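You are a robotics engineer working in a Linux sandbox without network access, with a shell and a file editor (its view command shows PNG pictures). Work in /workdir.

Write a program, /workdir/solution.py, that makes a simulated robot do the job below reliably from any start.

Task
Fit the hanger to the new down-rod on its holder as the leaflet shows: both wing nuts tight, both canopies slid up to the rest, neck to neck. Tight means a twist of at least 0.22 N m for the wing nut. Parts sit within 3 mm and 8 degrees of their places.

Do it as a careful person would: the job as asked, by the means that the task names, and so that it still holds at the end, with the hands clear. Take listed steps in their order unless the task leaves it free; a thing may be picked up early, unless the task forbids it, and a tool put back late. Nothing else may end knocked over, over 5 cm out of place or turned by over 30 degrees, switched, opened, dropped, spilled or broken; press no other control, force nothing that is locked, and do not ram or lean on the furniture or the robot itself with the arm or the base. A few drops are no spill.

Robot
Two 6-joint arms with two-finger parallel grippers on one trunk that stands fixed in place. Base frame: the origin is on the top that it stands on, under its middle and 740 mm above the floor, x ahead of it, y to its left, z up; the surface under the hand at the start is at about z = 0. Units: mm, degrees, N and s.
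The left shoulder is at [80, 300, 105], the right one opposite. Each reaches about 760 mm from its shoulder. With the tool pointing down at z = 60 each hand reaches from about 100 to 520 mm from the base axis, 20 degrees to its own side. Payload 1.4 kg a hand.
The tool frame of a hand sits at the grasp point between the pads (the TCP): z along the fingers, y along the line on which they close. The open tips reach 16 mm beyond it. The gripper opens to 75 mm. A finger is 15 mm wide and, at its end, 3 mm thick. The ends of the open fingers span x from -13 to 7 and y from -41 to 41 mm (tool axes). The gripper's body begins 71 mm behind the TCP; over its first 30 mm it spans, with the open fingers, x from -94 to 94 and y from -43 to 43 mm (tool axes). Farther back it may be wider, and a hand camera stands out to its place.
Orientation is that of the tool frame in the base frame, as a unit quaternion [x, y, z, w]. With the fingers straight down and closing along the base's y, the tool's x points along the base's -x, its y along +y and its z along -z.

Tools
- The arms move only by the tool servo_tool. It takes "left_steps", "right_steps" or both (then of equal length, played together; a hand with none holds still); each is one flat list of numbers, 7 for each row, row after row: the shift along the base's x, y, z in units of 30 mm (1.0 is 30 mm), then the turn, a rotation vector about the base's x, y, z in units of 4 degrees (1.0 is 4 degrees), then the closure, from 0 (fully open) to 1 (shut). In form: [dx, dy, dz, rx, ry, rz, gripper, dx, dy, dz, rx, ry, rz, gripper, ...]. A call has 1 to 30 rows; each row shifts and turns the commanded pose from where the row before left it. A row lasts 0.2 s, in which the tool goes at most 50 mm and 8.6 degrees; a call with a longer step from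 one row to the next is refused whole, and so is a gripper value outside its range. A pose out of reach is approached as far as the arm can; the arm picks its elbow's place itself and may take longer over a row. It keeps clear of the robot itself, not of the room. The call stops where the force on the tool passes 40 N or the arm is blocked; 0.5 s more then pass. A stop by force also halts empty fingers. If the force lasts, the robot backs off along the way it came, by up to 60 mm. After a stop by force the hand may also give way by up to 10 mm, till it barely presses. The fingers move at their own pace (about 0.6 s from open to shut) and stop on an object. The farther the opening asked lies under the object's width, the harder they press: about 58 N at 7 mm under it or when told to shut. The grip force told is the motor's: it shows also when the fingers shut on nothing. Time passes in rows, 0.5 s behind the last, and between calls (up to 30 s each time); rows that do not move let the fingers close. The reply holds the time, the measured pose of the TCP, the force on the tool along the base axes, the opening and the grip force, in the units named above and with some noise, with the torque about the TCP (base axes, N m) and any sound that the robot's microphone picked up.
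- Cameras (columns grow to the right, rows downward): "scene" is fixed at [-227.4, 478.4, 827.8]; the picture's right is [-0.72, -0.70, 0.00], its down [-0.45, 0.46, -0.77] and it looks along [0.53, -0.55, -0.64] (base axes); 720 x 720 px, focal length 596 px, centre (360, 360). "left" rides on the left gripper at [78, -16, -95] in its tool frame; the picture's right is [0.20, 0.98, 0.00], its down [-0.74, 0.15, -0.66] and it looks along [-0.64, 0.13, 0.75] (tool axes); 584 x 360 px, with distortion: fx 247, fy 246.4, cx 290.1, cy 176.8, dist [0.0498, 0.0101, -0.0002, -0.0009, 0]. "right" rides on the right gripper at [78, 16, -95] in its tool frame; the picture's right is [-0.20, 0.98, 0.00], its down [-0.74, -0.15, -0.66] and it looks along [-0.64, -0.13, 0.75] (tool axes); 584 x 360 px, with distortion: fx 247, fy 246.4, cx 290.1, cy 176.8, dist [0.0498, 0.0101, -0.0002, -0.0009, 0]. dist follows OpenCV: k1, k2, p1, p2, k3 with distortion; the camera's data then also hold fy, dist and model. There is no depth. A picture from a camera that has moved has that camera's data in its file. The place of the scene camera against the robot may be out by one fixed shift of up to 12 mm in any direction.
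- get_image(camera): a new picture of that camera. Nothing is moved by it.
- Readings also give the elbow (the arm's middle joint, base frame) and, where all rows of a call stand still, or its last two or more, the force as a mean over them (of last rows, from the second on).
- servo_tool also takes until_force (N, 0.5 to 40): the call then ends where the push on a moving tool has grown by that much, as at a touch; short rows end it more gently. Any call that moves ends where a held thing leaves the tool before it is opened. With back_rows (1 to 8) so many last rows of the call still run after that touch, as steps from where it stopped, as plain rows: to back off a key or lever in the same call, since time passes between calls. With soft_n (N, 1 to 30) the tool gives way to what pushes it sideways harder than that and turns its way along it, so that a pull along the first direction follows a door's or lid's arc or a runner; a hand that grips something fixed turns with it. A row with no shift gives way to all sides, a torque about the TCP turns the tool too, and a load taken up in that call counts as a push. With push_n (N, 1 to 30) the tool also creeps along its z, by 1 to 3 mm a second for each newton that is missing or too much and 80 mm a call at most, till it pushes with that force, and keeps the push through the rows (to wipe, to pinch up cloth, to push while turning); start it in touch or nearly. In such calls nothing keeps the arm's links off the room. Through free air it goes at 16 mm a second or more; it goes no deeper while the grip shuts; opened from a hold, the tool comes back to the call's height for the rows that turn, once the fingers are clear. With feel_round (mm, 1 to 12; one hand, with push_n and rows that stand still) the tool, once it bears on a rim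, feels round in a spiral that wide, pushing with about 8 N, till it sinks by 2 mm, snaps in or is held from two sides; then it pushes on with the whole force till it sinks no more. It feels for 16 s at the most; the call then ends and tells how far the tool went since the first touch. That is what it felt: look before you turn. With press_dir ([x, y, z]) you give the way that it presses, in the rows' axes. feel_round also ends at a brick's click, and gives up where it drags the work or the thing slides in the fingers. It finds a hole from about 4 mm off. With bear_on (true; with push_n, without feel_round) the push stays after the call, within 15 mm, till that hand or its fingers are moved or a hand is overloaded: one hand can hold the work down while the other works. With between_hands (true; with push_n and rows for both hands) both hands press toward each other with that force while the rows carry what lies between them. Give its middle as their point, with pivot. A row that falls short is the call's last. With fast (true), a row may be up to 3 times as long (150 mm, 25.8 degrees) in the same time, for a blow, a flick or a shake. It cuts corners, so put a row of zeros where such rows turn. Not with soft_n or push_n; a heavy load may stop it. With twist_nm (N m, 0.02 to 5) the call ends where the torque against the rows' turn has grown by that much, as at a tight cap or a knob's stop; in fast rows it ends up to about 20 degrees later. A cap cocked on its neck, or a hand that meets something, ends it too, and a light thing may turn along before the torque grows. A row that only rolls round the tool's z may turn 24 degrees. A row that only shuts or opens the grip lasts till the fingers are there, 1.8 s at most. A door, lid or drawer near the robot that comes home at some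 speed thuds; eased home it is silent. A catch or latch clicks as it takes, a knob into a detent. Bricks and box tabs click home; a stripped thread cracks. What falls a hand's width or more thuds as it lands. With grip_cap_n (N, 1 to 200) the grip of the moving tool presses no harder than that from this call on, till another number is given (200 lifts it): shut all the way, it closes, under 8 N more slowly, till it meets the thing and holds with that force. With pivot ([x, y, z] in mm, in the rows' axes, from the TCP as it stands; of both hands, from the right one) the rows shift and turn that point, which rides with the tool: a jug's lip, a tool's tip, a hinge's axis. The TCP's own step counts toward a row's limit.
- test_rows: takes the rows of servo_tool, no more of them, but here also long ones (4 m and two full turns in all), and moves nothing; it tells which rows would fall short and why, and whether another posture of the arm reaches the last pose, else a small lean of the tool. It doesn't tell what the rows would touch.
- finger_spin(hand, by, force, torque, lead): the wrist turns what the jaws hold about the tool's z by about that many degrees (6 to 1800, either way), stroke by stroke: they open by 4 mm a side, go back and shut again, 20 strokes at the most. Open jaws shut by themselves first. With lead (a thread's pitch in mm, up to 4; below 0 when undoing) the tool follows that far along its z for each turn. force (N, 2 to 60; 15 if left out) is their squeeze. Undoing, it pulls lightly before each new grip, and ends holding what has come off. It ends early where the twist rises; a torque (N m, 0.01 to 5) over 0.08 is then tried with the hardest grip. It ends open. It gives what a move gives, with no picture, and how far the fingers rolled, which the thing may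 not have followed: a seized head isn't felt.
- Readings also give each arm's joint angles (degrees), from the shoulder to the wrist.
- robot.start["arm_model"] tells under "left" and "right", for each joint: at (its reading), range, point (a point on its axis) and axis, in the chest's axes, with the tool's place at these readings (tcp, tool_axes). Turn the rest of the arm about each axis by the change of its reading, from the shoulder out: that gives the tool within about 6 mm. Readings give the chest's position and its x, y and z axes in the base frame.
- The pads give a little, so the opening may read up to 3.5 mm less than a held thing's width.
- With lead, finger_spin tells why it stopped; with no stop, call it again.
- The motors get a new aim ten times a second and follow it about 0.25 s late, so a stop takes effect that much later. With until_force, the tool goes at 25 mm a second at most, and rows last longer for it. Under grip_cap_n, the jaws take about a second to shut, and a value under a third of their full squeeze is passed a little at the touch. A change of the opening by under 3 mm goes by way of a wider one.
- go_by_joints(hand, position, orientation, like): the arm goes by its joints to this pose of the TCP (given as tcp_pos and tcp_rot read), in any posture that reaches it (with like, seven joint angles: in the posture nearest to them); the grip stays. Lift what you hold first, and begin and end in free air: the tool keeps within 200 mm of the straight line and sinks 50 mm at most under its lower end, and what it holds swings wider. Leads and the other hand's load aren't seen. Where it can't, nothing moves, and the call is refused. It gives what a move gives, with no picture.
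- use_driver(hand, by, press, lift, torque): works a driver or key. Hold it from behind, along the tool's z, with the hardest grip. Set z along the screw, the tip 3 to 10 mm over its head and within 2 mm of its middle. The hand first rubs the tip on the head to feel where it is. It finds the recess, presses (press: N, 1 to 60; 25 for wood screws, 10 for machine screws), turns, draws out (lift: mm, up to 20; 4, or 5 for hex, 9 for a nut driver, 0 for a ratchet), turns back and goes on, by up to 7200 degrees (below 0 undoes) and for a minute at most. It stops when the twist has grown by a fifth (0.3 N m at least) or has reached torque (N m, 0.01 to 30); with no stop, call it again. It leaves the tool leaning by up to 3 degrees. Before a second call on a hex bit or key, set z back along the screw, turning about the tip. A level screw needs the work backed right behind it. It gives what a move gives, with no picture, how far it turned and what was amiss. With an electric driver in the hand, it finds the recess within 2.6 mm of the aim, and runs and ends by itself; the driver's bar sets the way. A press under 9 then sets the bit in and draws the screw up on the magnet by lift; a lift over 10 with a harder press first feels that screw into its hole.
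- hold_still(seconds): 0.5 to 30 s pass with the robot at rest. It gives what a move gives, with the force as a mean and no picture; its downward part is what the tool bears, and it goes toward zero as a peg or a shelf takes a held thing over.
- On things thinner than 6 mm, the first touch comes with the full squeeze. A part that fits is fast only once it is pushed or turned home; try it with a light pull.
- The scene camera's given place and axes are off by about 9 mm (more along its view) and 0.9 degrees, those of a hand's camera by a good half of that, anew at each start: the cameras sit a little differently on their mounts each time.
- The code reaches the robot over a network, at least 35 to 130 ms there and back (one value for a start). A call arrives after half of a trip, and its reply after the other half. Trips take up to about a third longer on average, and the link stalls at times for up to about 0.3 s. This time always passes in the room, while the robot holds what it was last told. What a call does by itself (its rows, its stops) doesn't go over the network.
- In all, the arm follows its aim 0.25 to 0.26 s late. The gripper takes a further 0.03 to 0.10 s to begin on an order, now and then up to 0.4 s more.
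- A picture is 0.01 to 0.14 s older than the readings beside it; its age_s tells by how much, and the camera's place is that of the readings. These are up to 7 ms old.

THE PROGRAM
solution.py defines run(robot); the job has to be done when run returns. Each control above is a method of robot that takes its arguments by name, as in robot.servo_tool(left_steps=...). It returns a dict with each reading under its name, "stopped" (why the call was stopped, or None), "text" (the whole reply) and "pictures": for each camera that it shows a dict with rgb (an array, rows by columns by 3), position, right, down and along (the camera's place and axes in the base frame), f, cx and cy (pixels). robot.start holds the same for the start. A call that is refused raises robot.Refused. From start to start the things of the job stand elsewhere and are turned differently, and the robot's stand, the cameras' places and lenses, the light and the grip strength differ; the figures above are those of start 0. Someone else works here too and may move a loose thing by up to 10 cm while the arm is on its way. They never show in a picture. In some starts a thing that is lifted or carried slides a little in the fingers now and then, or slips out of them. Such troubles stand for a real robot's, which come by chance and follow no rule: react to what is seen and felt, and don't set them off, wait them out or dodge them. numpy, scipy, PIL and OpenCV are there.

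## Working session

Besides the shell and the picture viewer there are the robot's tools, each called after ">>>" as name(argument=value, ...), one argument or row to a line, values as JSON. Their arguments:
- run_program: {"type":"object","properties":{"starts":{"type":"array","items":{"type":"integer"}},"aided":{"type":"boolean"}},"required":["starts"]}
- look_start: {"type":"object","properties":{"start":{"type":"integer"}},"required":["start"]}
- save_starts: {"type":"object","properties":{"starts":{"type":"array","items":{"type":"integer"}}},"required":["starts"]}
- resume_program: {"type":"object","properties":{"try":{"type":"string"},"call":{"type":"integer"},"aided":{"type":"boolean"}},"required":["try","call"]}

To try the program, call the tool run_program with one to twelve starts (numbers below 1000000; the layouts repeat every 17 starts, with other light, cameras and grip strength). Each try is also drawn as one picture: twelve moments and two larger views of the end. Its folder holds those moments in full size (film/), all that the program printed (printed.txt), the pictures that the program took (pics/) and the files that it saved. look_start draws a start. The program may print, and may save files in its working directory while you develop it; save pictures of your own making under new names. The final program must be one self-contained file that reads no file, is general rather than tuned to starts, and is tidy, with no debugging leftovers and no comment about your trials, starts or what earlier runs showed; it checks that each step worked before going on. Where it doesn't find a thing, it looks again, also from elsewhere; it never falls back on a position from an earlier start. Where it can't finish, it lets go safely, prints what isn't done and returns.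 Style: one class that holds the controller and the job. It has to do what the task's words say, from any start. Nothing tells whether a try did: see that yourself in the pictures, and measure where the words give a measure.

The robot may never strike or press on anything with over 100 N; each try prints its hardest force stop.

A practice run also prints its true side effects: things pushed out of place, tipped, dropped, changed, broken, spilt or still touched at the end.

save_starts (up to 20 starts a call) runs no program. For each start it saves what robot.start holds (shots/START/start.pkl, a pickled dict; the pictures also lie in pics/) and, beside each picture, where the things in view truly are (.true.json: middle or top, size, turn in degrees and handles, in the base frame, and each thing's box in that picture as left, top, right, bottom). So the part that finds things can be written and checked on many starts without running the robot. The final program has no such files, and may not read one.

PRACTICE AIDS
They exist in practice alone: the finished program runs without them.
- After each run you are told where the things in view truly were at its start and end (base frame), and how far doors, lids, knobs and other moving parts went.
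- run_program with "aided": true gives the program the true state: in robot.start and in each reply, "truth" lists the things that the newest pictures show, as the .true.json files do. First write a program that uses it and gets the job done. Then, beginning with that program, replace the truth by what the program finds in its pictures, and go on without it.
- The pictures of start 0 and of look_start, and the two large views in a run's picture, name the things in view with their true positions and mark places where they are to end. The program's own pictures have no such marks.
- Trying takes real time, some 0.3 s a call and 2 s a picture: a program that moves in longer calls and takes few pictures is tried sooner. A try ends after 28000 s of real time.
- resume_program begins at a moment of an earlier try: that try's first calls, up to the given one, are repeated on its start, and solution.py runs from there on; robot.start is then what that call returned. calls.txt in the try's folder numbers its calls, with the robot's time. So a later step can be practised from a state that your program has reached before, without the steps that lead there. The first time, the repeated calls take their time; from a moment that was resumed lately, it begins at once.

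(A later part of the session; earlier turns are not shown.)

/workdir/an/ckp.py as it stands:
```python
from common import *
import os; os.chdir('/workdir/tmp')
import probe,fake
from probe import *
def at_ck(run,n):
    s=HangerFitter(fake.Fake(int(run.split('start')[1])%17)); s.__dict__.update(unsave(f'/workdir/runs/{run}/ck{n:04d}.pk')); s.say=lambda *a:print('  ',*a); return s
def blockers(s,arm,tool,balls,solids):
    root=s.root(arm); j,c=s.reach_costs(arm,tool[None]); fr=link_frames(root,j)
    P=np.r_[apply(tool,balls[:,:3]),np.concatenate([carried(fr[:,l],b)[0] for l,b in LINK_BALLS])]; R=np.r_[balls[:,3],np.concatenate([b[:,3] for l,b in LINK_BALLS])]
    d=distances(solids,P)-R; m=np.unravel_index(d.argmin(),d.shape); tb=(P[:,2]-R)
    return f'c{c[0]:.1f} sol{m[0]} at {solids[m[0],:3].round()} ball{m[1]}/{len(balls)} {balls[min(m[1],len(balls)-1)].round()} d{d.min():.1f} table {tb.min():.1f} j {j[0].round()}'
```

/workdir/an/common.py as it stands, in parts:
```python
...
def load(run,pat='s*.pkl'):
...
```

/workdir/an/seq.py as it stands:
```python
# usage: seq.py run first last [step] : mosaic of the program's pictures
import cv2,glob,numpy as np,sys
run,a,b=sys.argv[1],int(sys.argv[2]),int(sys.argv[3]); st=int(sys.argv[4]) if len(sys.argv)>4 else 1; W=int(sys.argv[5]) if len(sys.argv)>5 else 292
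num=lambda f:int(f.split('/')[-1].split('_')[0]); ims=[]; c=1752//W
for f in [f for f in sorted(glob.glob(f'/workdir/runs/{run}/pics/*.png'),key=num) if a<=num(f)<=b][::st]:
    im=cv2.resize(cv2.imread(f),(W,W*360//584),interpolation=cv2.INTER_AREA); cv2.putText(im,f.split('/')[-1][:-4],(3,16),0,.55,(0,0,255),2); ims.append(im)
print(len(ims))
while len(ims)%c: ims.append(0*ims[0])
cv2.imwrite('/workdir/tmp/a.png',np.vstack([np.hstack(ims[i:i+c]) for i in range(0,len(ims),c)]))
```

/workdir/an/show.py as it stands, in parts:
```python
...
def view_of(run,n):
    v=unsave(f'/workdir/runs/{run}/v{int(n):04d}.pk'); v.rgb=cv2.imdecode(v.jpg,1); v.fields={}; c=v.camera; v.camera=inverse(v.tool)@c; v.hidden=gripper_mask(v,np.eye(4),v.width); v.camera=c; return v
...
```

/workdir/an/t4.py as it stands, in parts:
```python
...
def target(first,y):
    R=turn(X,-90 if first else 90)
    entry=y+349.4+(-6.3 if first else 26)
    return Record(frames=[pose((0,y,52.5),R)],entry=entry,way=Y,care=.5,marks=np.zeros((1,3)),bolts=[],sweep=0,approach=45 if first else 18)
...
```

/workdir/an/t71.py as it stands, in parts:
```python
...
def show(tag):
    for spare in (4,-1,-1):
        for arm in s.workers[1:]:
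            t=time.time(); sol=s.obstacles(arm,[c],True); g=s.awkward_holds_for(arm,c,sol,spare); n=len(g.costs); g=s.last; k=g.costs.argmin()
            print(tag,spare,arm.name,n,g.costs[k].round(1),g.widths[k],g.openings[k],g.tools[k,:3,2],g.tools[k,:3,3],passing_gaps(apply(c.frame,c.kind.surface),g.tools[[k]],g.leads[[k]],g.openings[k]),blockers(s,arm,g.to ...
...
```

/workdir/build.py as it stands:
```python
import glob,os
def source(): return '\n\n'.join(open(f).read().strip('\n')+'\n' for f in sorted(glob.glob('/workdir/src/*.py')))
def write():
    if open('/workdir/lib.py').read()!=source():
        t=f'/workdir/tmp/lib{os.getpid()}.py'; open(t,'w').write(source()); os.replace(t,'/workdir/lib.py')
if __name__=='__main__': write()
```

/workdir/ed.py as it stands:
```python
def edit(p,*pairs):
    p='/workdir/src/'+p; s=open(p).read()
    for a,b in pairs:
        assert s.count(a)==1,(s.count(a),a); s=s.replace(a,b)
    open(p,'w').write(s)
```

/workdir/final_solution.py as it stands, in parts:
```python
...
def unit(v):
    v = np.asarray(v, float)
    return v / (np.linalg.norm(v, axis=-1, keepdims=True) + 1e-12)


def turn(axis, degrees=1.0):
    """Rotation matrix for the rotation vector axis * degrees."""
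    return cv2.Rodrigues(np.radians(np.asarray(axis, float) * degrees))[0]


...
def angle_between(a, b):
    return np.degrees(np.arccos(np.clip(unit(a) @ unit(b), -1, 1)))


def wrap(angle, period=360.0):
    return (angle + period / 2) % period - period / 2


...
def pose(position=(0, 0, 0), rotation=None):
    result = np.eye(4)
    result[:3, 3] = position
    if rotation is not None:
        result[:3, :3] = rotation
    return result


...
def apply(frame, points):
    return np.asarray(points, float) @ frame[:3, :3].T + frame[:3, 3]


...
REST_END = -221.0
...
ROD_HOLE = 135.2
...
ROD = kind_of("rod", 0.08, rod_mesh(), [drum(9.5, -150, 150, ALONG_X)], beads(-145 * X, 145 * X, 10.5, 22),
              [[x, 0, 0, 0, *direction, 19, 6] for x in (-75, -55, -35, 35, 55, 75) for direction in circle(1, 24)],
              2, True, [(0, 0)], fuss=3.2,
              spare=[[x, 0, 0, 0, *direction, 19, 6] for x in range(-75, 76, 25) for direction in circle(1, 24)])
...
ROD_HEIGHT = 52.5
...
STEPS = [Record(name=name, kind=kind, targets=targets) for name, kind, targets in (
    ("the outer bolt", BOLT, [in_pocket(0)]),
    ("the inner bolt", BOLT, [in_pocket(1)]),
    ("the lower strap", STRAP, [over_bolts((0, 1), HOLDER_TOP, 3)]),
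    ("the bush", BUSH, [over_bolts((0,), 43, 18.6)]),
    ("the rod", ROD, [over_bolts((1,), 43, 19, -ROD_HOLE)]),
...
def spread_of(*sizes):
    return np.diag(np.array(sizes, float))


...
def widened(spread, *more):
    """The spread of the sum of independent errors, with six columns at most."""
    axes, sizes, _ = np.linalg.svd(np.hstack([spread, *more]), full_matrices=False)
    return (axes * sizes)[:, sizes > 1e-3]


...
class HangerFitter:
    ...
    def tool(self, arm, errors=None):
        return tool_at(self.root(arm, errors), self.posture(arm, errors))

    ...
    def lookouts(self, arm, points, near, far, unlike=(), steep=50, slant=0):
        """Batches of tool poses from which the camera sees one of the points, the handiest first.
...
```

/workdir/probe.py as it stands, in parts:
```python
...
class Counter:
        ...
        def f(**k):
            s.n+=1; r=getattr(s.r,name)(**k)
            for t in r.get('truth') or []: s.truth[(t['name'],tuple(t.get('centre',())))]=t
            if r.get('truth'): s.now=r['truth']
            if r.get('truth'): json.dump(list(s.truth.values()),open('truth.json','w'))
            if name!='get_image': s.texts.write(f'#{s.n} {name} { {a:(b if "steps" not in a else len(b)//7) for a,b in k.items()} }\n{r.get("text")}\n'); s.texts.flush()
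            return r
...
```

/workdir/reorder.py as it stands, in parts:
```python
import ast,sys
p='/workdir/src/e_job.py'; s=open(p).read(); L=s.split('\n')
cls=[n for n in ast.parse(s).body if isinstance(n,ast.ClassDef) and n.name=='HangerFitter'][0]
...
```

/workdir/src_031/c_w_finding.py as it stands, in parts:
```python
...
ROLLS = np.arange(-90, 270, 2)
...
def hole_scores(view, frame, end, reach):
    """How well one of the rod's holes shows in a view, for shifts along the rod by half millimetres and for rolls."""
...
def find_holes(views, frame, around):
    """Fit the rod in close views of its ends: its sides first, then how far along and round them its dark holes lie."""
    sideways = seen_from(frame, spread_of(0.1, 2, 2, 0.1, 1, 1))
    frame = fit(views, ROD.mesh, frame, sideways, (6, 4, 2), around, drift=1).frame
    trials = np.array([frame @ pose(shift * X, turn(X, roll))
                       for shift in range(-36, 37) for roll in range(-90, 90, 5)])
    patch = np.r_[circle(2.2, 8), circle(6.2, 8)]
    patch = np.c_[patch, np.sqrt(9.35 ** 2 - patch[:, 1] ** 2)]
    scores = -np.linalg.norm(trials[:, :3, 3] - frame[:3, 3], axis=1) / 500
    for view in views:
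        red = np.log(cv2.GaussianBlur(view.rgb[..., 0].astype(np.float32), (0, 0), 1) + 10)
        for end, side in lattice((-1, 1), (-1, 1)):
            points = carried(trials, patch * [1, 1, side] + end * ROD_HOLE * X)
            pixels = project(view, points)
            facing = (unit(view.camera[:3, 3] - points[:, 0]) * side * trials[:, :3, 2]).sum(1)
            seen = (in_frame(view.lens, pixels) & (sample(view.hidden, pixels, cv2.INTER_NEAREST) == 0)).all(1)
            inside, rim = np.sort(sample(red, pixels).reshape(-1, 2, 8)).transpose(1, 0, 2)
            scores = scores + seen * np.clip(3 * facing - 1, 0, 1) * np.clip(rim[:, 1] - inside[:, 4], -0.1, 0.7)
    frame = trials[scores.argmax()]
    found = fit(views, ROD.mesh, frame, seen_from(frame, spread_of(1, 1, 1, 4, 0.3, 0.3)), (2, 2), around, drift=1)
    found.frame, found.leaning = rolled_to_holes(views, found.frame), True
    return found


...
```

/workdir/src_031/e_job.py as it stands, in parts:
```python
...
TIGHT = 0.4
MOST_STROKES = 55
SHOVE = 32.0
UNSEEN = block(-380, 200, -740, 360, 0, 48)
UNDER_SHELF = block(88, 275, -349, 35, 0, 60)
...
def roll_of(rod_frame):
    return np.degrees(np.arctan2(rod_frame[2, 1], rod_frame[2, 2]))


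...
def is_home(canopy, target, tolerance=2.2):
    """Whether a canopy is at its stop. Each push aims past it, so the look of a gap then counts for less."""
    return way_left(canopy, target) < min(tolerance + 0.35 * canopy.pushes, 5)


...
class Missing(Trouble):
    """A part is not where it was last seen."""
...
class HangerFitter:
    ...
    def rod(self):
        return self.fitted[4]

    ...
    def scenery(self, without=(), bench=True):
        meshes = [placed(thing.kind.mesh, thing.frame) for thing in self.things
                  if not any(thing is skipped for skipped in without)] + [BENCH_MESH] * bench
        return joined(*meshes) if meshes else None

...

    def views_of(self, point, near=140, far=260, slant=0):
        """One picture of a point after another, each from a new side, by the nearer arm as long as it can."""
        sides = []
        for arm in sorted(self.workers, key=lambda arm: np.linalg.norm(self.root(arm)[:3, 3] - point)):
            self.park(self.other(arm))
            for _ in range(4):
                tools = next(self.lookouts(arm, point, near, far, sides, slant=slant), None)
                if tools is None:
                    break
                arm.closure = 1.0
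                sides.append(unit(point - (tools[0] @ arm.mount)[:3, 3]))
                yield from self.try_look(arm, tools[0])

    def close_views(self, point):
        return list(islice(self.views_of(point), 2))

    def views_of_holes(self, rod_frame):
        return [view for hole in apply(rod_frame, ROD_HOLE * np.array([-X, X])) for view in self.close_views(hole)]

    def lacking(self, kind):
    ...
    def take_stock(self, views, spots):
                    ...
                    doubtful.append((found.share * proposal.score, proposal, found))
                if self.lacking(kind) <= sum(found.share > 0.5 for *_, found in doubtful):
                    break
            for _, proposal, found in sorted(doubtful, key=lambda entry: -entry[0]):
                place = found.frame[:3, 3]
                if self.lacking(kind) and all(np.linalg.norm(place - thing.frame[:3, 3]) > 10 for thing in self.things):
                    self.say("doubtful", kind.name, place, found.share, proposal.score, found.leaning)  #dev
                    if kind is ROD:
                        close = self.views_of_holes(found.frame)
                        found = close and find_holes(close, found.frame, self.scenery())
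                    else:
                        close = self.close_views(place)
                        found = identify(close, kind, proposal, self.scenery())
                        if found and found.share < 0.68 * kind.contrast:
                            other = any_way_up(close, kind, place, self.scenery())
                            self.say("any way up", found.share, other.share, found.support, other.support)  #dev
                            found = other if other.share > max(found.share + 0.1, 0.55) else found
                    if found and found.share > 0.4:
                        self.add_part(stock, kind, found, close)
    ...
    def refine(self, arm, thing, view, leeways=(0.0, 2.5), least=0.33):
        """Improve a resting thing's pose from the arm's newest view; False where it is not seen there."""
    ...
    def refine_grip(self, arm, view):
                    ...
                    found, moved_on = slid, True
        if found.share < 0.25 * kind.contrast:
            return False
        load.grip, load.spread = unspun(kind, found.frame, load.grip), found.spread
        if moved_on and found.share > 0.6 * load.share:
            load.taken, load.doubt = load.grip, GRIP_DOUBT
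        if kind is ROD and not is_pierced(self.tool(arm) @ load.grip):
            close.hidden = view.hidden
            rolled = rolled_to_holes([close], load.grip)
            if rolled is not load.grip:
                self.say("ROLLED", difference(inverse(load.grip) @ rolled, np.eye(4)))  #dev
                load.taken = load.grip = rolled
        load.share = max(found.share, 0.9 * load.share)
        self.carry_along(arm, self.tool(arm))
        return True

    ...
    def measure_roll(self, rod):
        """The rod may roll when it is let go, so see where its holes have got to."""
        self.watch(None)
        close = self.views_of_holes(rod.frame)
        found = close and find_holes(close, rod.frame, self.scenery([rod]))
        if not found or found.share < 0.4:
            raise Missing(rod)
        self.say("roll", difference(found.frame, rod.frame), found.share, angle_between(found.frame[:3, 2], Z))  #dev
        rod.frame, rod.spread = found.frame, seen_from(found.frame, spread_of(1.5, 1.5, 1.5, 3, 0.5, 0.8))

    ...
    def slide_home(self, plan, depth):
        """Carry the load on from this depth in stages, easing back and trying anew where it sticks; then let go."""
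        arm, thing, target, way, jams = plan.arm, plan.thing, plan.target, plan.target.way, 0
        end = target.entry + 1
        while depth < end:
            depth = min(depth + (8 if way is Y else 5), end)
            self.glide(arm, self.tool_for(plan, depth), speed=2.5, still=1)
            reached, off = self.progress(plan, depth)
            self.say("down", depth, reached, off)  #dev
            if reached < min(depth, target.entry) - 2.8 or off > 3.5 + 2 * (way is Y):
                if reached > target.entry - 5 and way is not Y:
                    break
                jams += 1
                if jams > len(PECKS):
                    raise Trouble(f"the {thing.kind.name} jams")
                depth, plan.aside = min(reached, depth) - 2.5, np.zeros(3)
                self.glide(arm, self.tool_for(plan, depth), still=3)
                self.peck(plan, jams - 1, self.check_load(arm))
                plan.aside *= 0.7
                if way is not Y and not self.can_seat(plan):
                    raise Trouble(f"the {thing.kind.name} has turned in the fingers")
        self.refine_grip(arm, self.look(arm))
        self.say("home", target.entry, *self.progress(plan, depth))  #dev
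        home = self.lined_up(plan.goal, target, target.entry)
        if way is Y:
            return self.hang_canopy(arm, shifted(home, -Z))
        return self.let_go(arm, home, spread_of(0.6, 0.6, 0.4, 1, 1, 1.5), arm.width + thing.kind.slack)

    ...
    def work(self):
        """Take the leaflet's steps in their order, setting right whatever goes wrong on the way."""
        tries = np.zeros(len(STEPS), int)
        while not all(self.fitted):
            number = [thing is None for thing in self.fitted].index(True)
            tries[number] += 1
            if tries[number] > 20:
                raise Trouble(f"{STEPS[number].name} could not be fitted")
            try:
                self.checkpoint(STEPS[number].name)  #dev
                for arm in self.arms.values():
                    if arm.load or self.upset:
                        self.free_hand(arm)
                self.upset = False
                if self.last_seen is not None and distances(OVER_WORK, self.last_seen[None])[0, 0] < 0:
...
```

```bash
cd /workdir; python setm.py <<'E'
def rolled_to_holes(views, frame, reach=6):
    """The rod's frame, slid and rolled to where its cross holes clearly are, and how well they show."""
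    scores = sum(hole_scores(view, frame, end, reach) for view in views for end in (-1, 1))
    scores = np.maximum(scores[:, :90], scores[:, 90:])
    along, roll = np.unravel_index(scores.argmax(), scores.shape)
    if scores.max() > 0.35 and abs(ROLLS[roll]) > 3:
        frame = frame @ pose((along / 2 - reach) * X, turn(X, ROLLS[roll]))
    return frame, scores.max()
E
python - <<'E'
from ed import edit
edit('c_w_finding.py',("    found.frame, found.leaning = rolled_to_holes(views, found.frame), True\n","    (found.frame, found.holes), found.leaning = rolled_to_holes(views, found.frame), True\n"))
edit('e_job.py',
("rolled = rolled_to_holes([close], load.grip)","rolled, _ = rolled_to_holes([close], load.grip)"),
("def views_of(self, point, near=140, far=260, slant=0):","def views_of(self, point, near=140, far=260, slant=0, unlike=()):"),
("        sides = []\n        for arm in sorted","        sides = list(unlike)\n        for arm in sorted"),
("""    def close_views(self, point):
        return list(islice(self.views_of(point), 2))
""","""    def close_views(self, point, slant=0, unlike=()):
        return list(islice(self.views_of(point, slant=slant, unlike=unlike), 2))
"""),
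("""    def views_of_holes(self, rod_frame):
        return [view for hole in apply(rod_frame, ROD_HOLE * np.array([-X, X])) for view in self.close_views(hole)]
""","""    def examine_rod(self, frame, around):
        \"\"\"Fit the rod in close views of its ends; where its holes hardly show from above, also from its sides.\"\"\"
        views, found, ends = [], None, np.array([-X, X]) @ frame[:3, :3].T
        for slant, unlike in ((0, ()), (40, unit(ends - 1.2 * Z))):
            for end in ends:
                views += self.close_views(frame[:3, 3] + ROD_HOLE * end, slant, unlike)
            found = views and find_holes(views, frame, around)
            self.say("holes", slant, found and (found.holes, found.share, wrap(roll_of(found.frame), 180)))  #dev
            if found and (found.holes > 1.2 or found.share < 0.3):
                break
        return found
"""),
("""                        close = self.views_of_holes(found.frame)
                        found = close and find_holes(close, found.frame, self.scenery())
""","""                        close, found = views, self.examine_rod(found.frame, self.scenery())
"""),
("""        close = self.views_of_holes(rod.frame)
        found = close and find_holes(close, rod.frame, self.scenery([rod]))
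""","""        found = self.examine_rod(rod.frame, self.scenery([rod]))
"""),
("if tries[number] > 20:","if tries[number] > MOST_TRIES:"),
("MOST_STROKES = 55\n","MOST_STROKES = 55\nMOST_TRIES = 32\n"),
("        end = target.entry + 1\n","        end = target.entry + (1.7 if way is Y else 1)\n"),
)
E
python setm.py <<'E'
    def inspect(self):
        """Look at both canopies from a distance; one that is not home counts as still to do."""
        unseen = [-2, -1]
        for view in islice(self.views_of(np.array([0, REST_END - 52, ROD_HEIGHT]), 230, 300), 3):
            for number in unseen[:]:
                canopy = self.fitted[number]
                canopy.spread = widened(canopy.spread, spread_of(0, 1.5, 0, 0, 0, 0))
                if self.refine(view.arm, canopy, view):
                    unseen.remove(number)
                    self.fitted[number] = canopy if is_home(canopy, STEPS[number].targets[0], 3) else None
            if not unseen:
                return
        raise Missing(self.fitted[unseen[-1]])
E
sed -n '/def try_look(/,/^$/p;/def look_from(/,/^$/p' src/e_job.py; python an/seq.py 031_start1362 1010 1200 1 292
```

```text
    def look_from(self, arm, tool):
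        """Go to a tool pose and look; the view also tells what is known to stand in it, apart from the wood."""
        self.travel(arm, tool)
        view = self.look(arm)
        links = [arm_solids(link_frames(self.root(own), self.posture(own))) for own in (arm, self.other(arm))]
        solids = np.concatenate([ROOM_SOLIDS, moved(ROBOT_SOLIDS, self.stand()), links[0][:2], links[1]])
        fitted = [placed(thing.kind.mesh, thing.frame) for thing in self.fitted if thing]
        view.screens = joined(solid_mesh(solids), *fitted)
        view.screens.materials[:] = OTHER
        return view

    def try_look(self, arm, tool):
        """The view from a tool pose in a list, which is empty where the arm does not get there."""
        try:
            return [self.look_from(arm, tool)]
        except Trouble:
            self.say("no look", __import__("sys").exc_info()[1])  #dev
            self.setbacks += 1
            if self.setbacks > 30:
                raise
            return []

30
```

View /workdir/tmp/a.png

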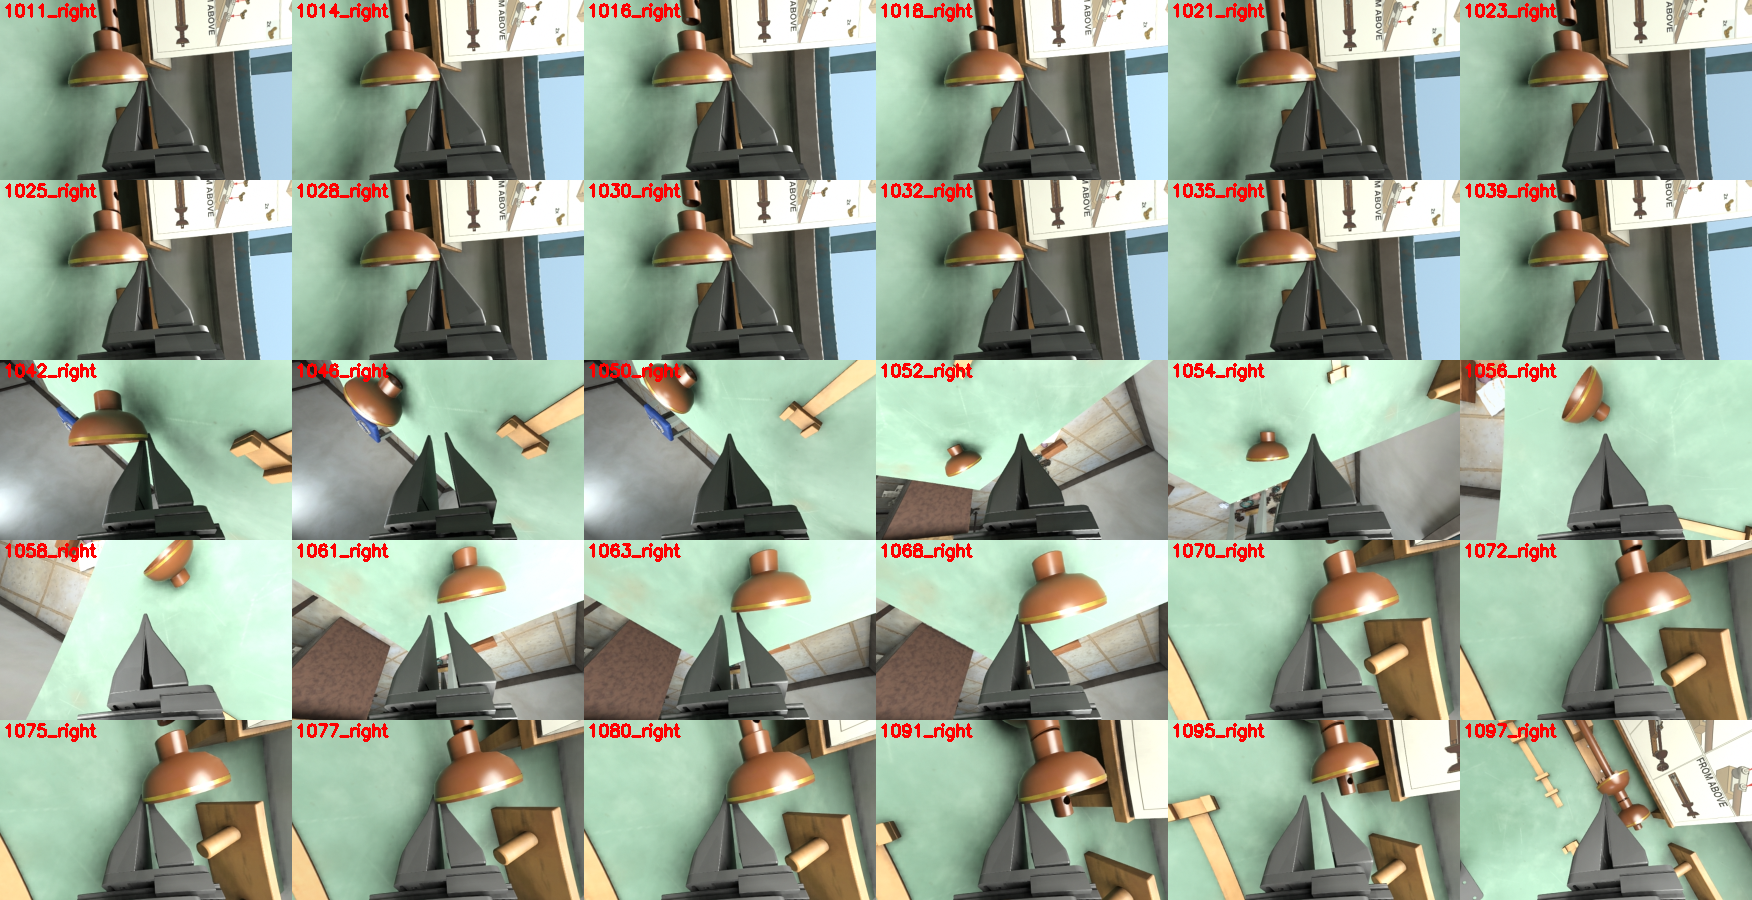

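```bash
cd /workdir; sed -n '/^def fitter/,/^def \|^if/p' an/plantest.py | head -20; cat > an/t84.py <<'E'
from ckp import *
import glob
for run in sorted(glob.glob('/workdir/runs/025_*')+glob.glob('/workdir/runs/024_*')):
    cks=sorted(glob.glob(run+'/ck*.pk'))
    if not cks: continue
    try:
        s=at_ck(run.split('/')[-1],int(cks[-1][-7:-3])); s.searching=False
        print(int(run.split('start')[1])%17,[len(next(s.lookouts(a,np.array([0,REST_END-52,ROD_HEIGHT]),230,300),[])) for a in s.arms.values()],end=' ')
    except Exception as e: print('x',end=' ')
E
cd an; python t84.py; cd ..; python an/seq.py 028_start1205 1 100 3 292
```

```text
def fitter(k):
    s=HangerFitter(fake.Fake(k)); s.errors[:2]=-origin(k)[:2]; s.things=found_things(k); s.searching=False
    s.say=lambda *a:None
    for a in s.arms.values(): a.joints=a.parked
    return s
if __name__=='__main__':
1 [16, 48] 2 [26, 50] 4 [15, 48] 5 [0, 49] 6 [43, 7] 9 [18, 45] 12 [32, 45] 13 [14, 48] 14 [21, 47] 15 [31, 50] 16 [2, 41] 0 [29, 50] 2 [18, 50] 3 [42, 0] 5 [20, 48] 6 [17, 48] 7 [0, 49] 8 [26, 50] 9 [30, 44] 10 [0, 46] 11 [25, 50] 12 [32, 49] 16 [16, 50] 8
```

View /workdir/tmp/a.png

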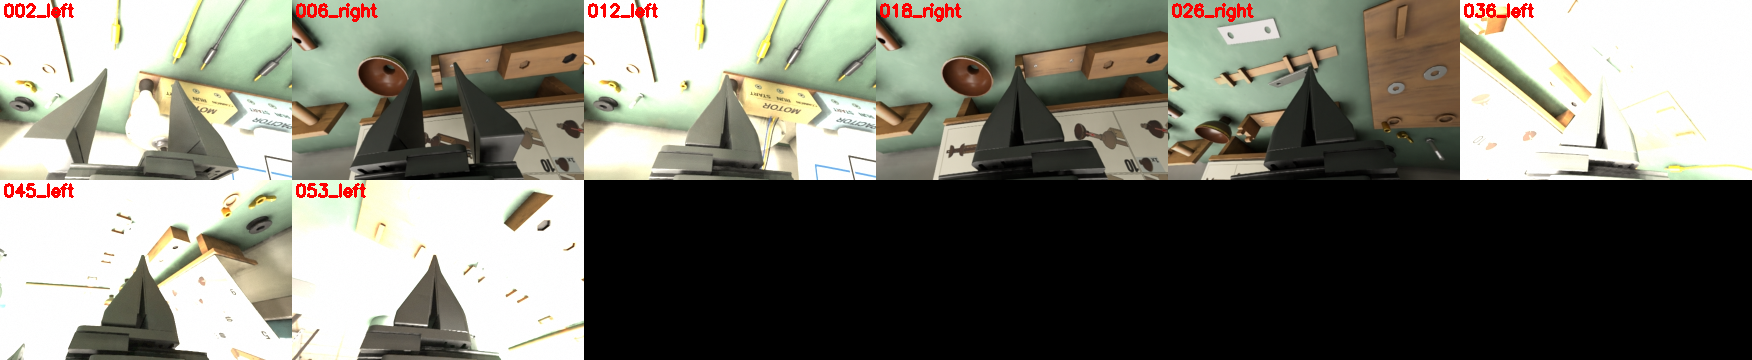

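```bash
cd /workdir; cat > an/t85.py <<'E'
from ckp import *
import lib
from show import view_of
for run,n in (('030_start1205',329),('030_start1205',480),('030_start1277',107)):
    import glob
    n=min((int(f[-7:-3]) for f in glob.glob(f'/workdir/runs/{run}/ck*')),key=lambda m:abs(m-n))
    s=at_ck(run,n); rod=[t for t in s.things if t.kind is ROD][0]; s.park=lambda a:None
    ns=[m for m in sorted(int(f[-7:-3]) for f in glob.glob(f'/workdir/runs/{run}/v*.pk')) if m<=n][-4:]; V=iter([view_of(run,m) for m in ns]*2)
    ax=rod.frame[:3,0]; out=[]
    def tl(arm,tool):
        c=(tool@arm.mount)[:3,3]; h=min(apply(rod.frame,ROD_HOLE*np.array([-X,X])),key=lambda h:angle_between(h-c,(tool@arm.mount)[:3,:3]@[0,-.28,1])); d=unit(h-c)
        out.append('%.0f/%.0f'%(np.degrees(np.arctan2(d@np.cross(Z,ax),-d[2])),np.degrees(np.arcsin(d@ax)))); return [next(V)]
    s.try_look=tl; s.examine_rod(rod.frame,s.scenery([rod])); print(run,n,'across/along',out)
E
cd an; python t85.py; cd ..; python build.py && python final.py && python chk.py final_solution.py | tail -5; cp final_solution.py solution.py; cp final_solution.py final_032.py; rm -rf src_032; cp -r src src_032; grep -n -i -E '#.*(start [0-9]|trial|run [0-9]|debug|earlier|layout)|say\(|#dev|open\(|import ' solution.py | head -20
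```

```text
   holes 0 (np.float64(0.7681857955923524), np.float64(0.9216946521860339), np.float64(-66.83223192715748))
   holes 40 (np.float64(1.570473178322842), np.float64(0.920186421819988), np.float64(-67.69751413970562))
030_start1205 353 across/along ['7/-1', '-10/-30', '-2/-4', '10/28', '39/-11', '-35/-22', '-36/18', '-36/-18']
   holes 0 (np.float64(0.2927915611552909), np.float64(0.8703706480062512), np.float64(89.4260894234875))
   holes 40 (np.float64(0.5825164289903833), np.float64(0.874065092107241), np.float64(89.09133032803129))
030_start1205 480 across/along ['10/6', '-26/2', '12/12', '-6/-20', '-40/11', '36/24', '-34/22', '35/20']
   holes 0 (np.float64(0.8358095691911732), np.float64(0.9073824123321153), np.float64(0.7248923449490832))
   holes 40 (np.float64(1.6596822012639385), np.float64(0.944833226498849), np.float64(-2.1848490783086874))
030_start1277 112 across/along ['6/-6', '-26/9', '-17/-8', '17/-22', '-36/-20', '-35/19', '-36/17', '-38/-24']
unused globals {'run', 'on_thread'}
self? set()
unused methods set()
rec? {'found.append', 'grasps.items', 'grasps.values'}
long lines []
7:import os
11:from contextlib import suppress
12:from itertools import islice
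13:from types import SimpleNamespace as Record
15:import cv2
16:import numpy as np
17:from scipy.ndimage import correlate
18:from scipy.spatial import cKDTree
19:from scipy.spatial.transform import Rotation
```

```bash
cd /workdir; sed -n 1,24p solution.py
```

```text
"""Fit the hanger to the new down-rod on its holder, as the leaflet shows.

The bench and the parts are known as meshes, whose edges are fitted to the pictures. Fits of the bench correct each
arm's readings; fits of a part give its pose where it lies and where it is held. The leaflet's steps are taken in their
order, each checked by sight, and the wing nuts by the twist at the wrist.
"""
import os

os.environ.setdefault("OPENBLAS_NUM_THREADS", "1")

from contextlib import suppress
from itertools import islice
from types import SimpleNamespace as Record

import cv2
import numpy as np
from scipy.ndimage import correlate
from scipy.spatial import cKDTree
from scipy.spatial.transform import Rotation

cv2.setNumThreads(1)

# --------------------------------------------------------------------------
# Poses: 4 x 4 matrices, in millimetres and degrees
```

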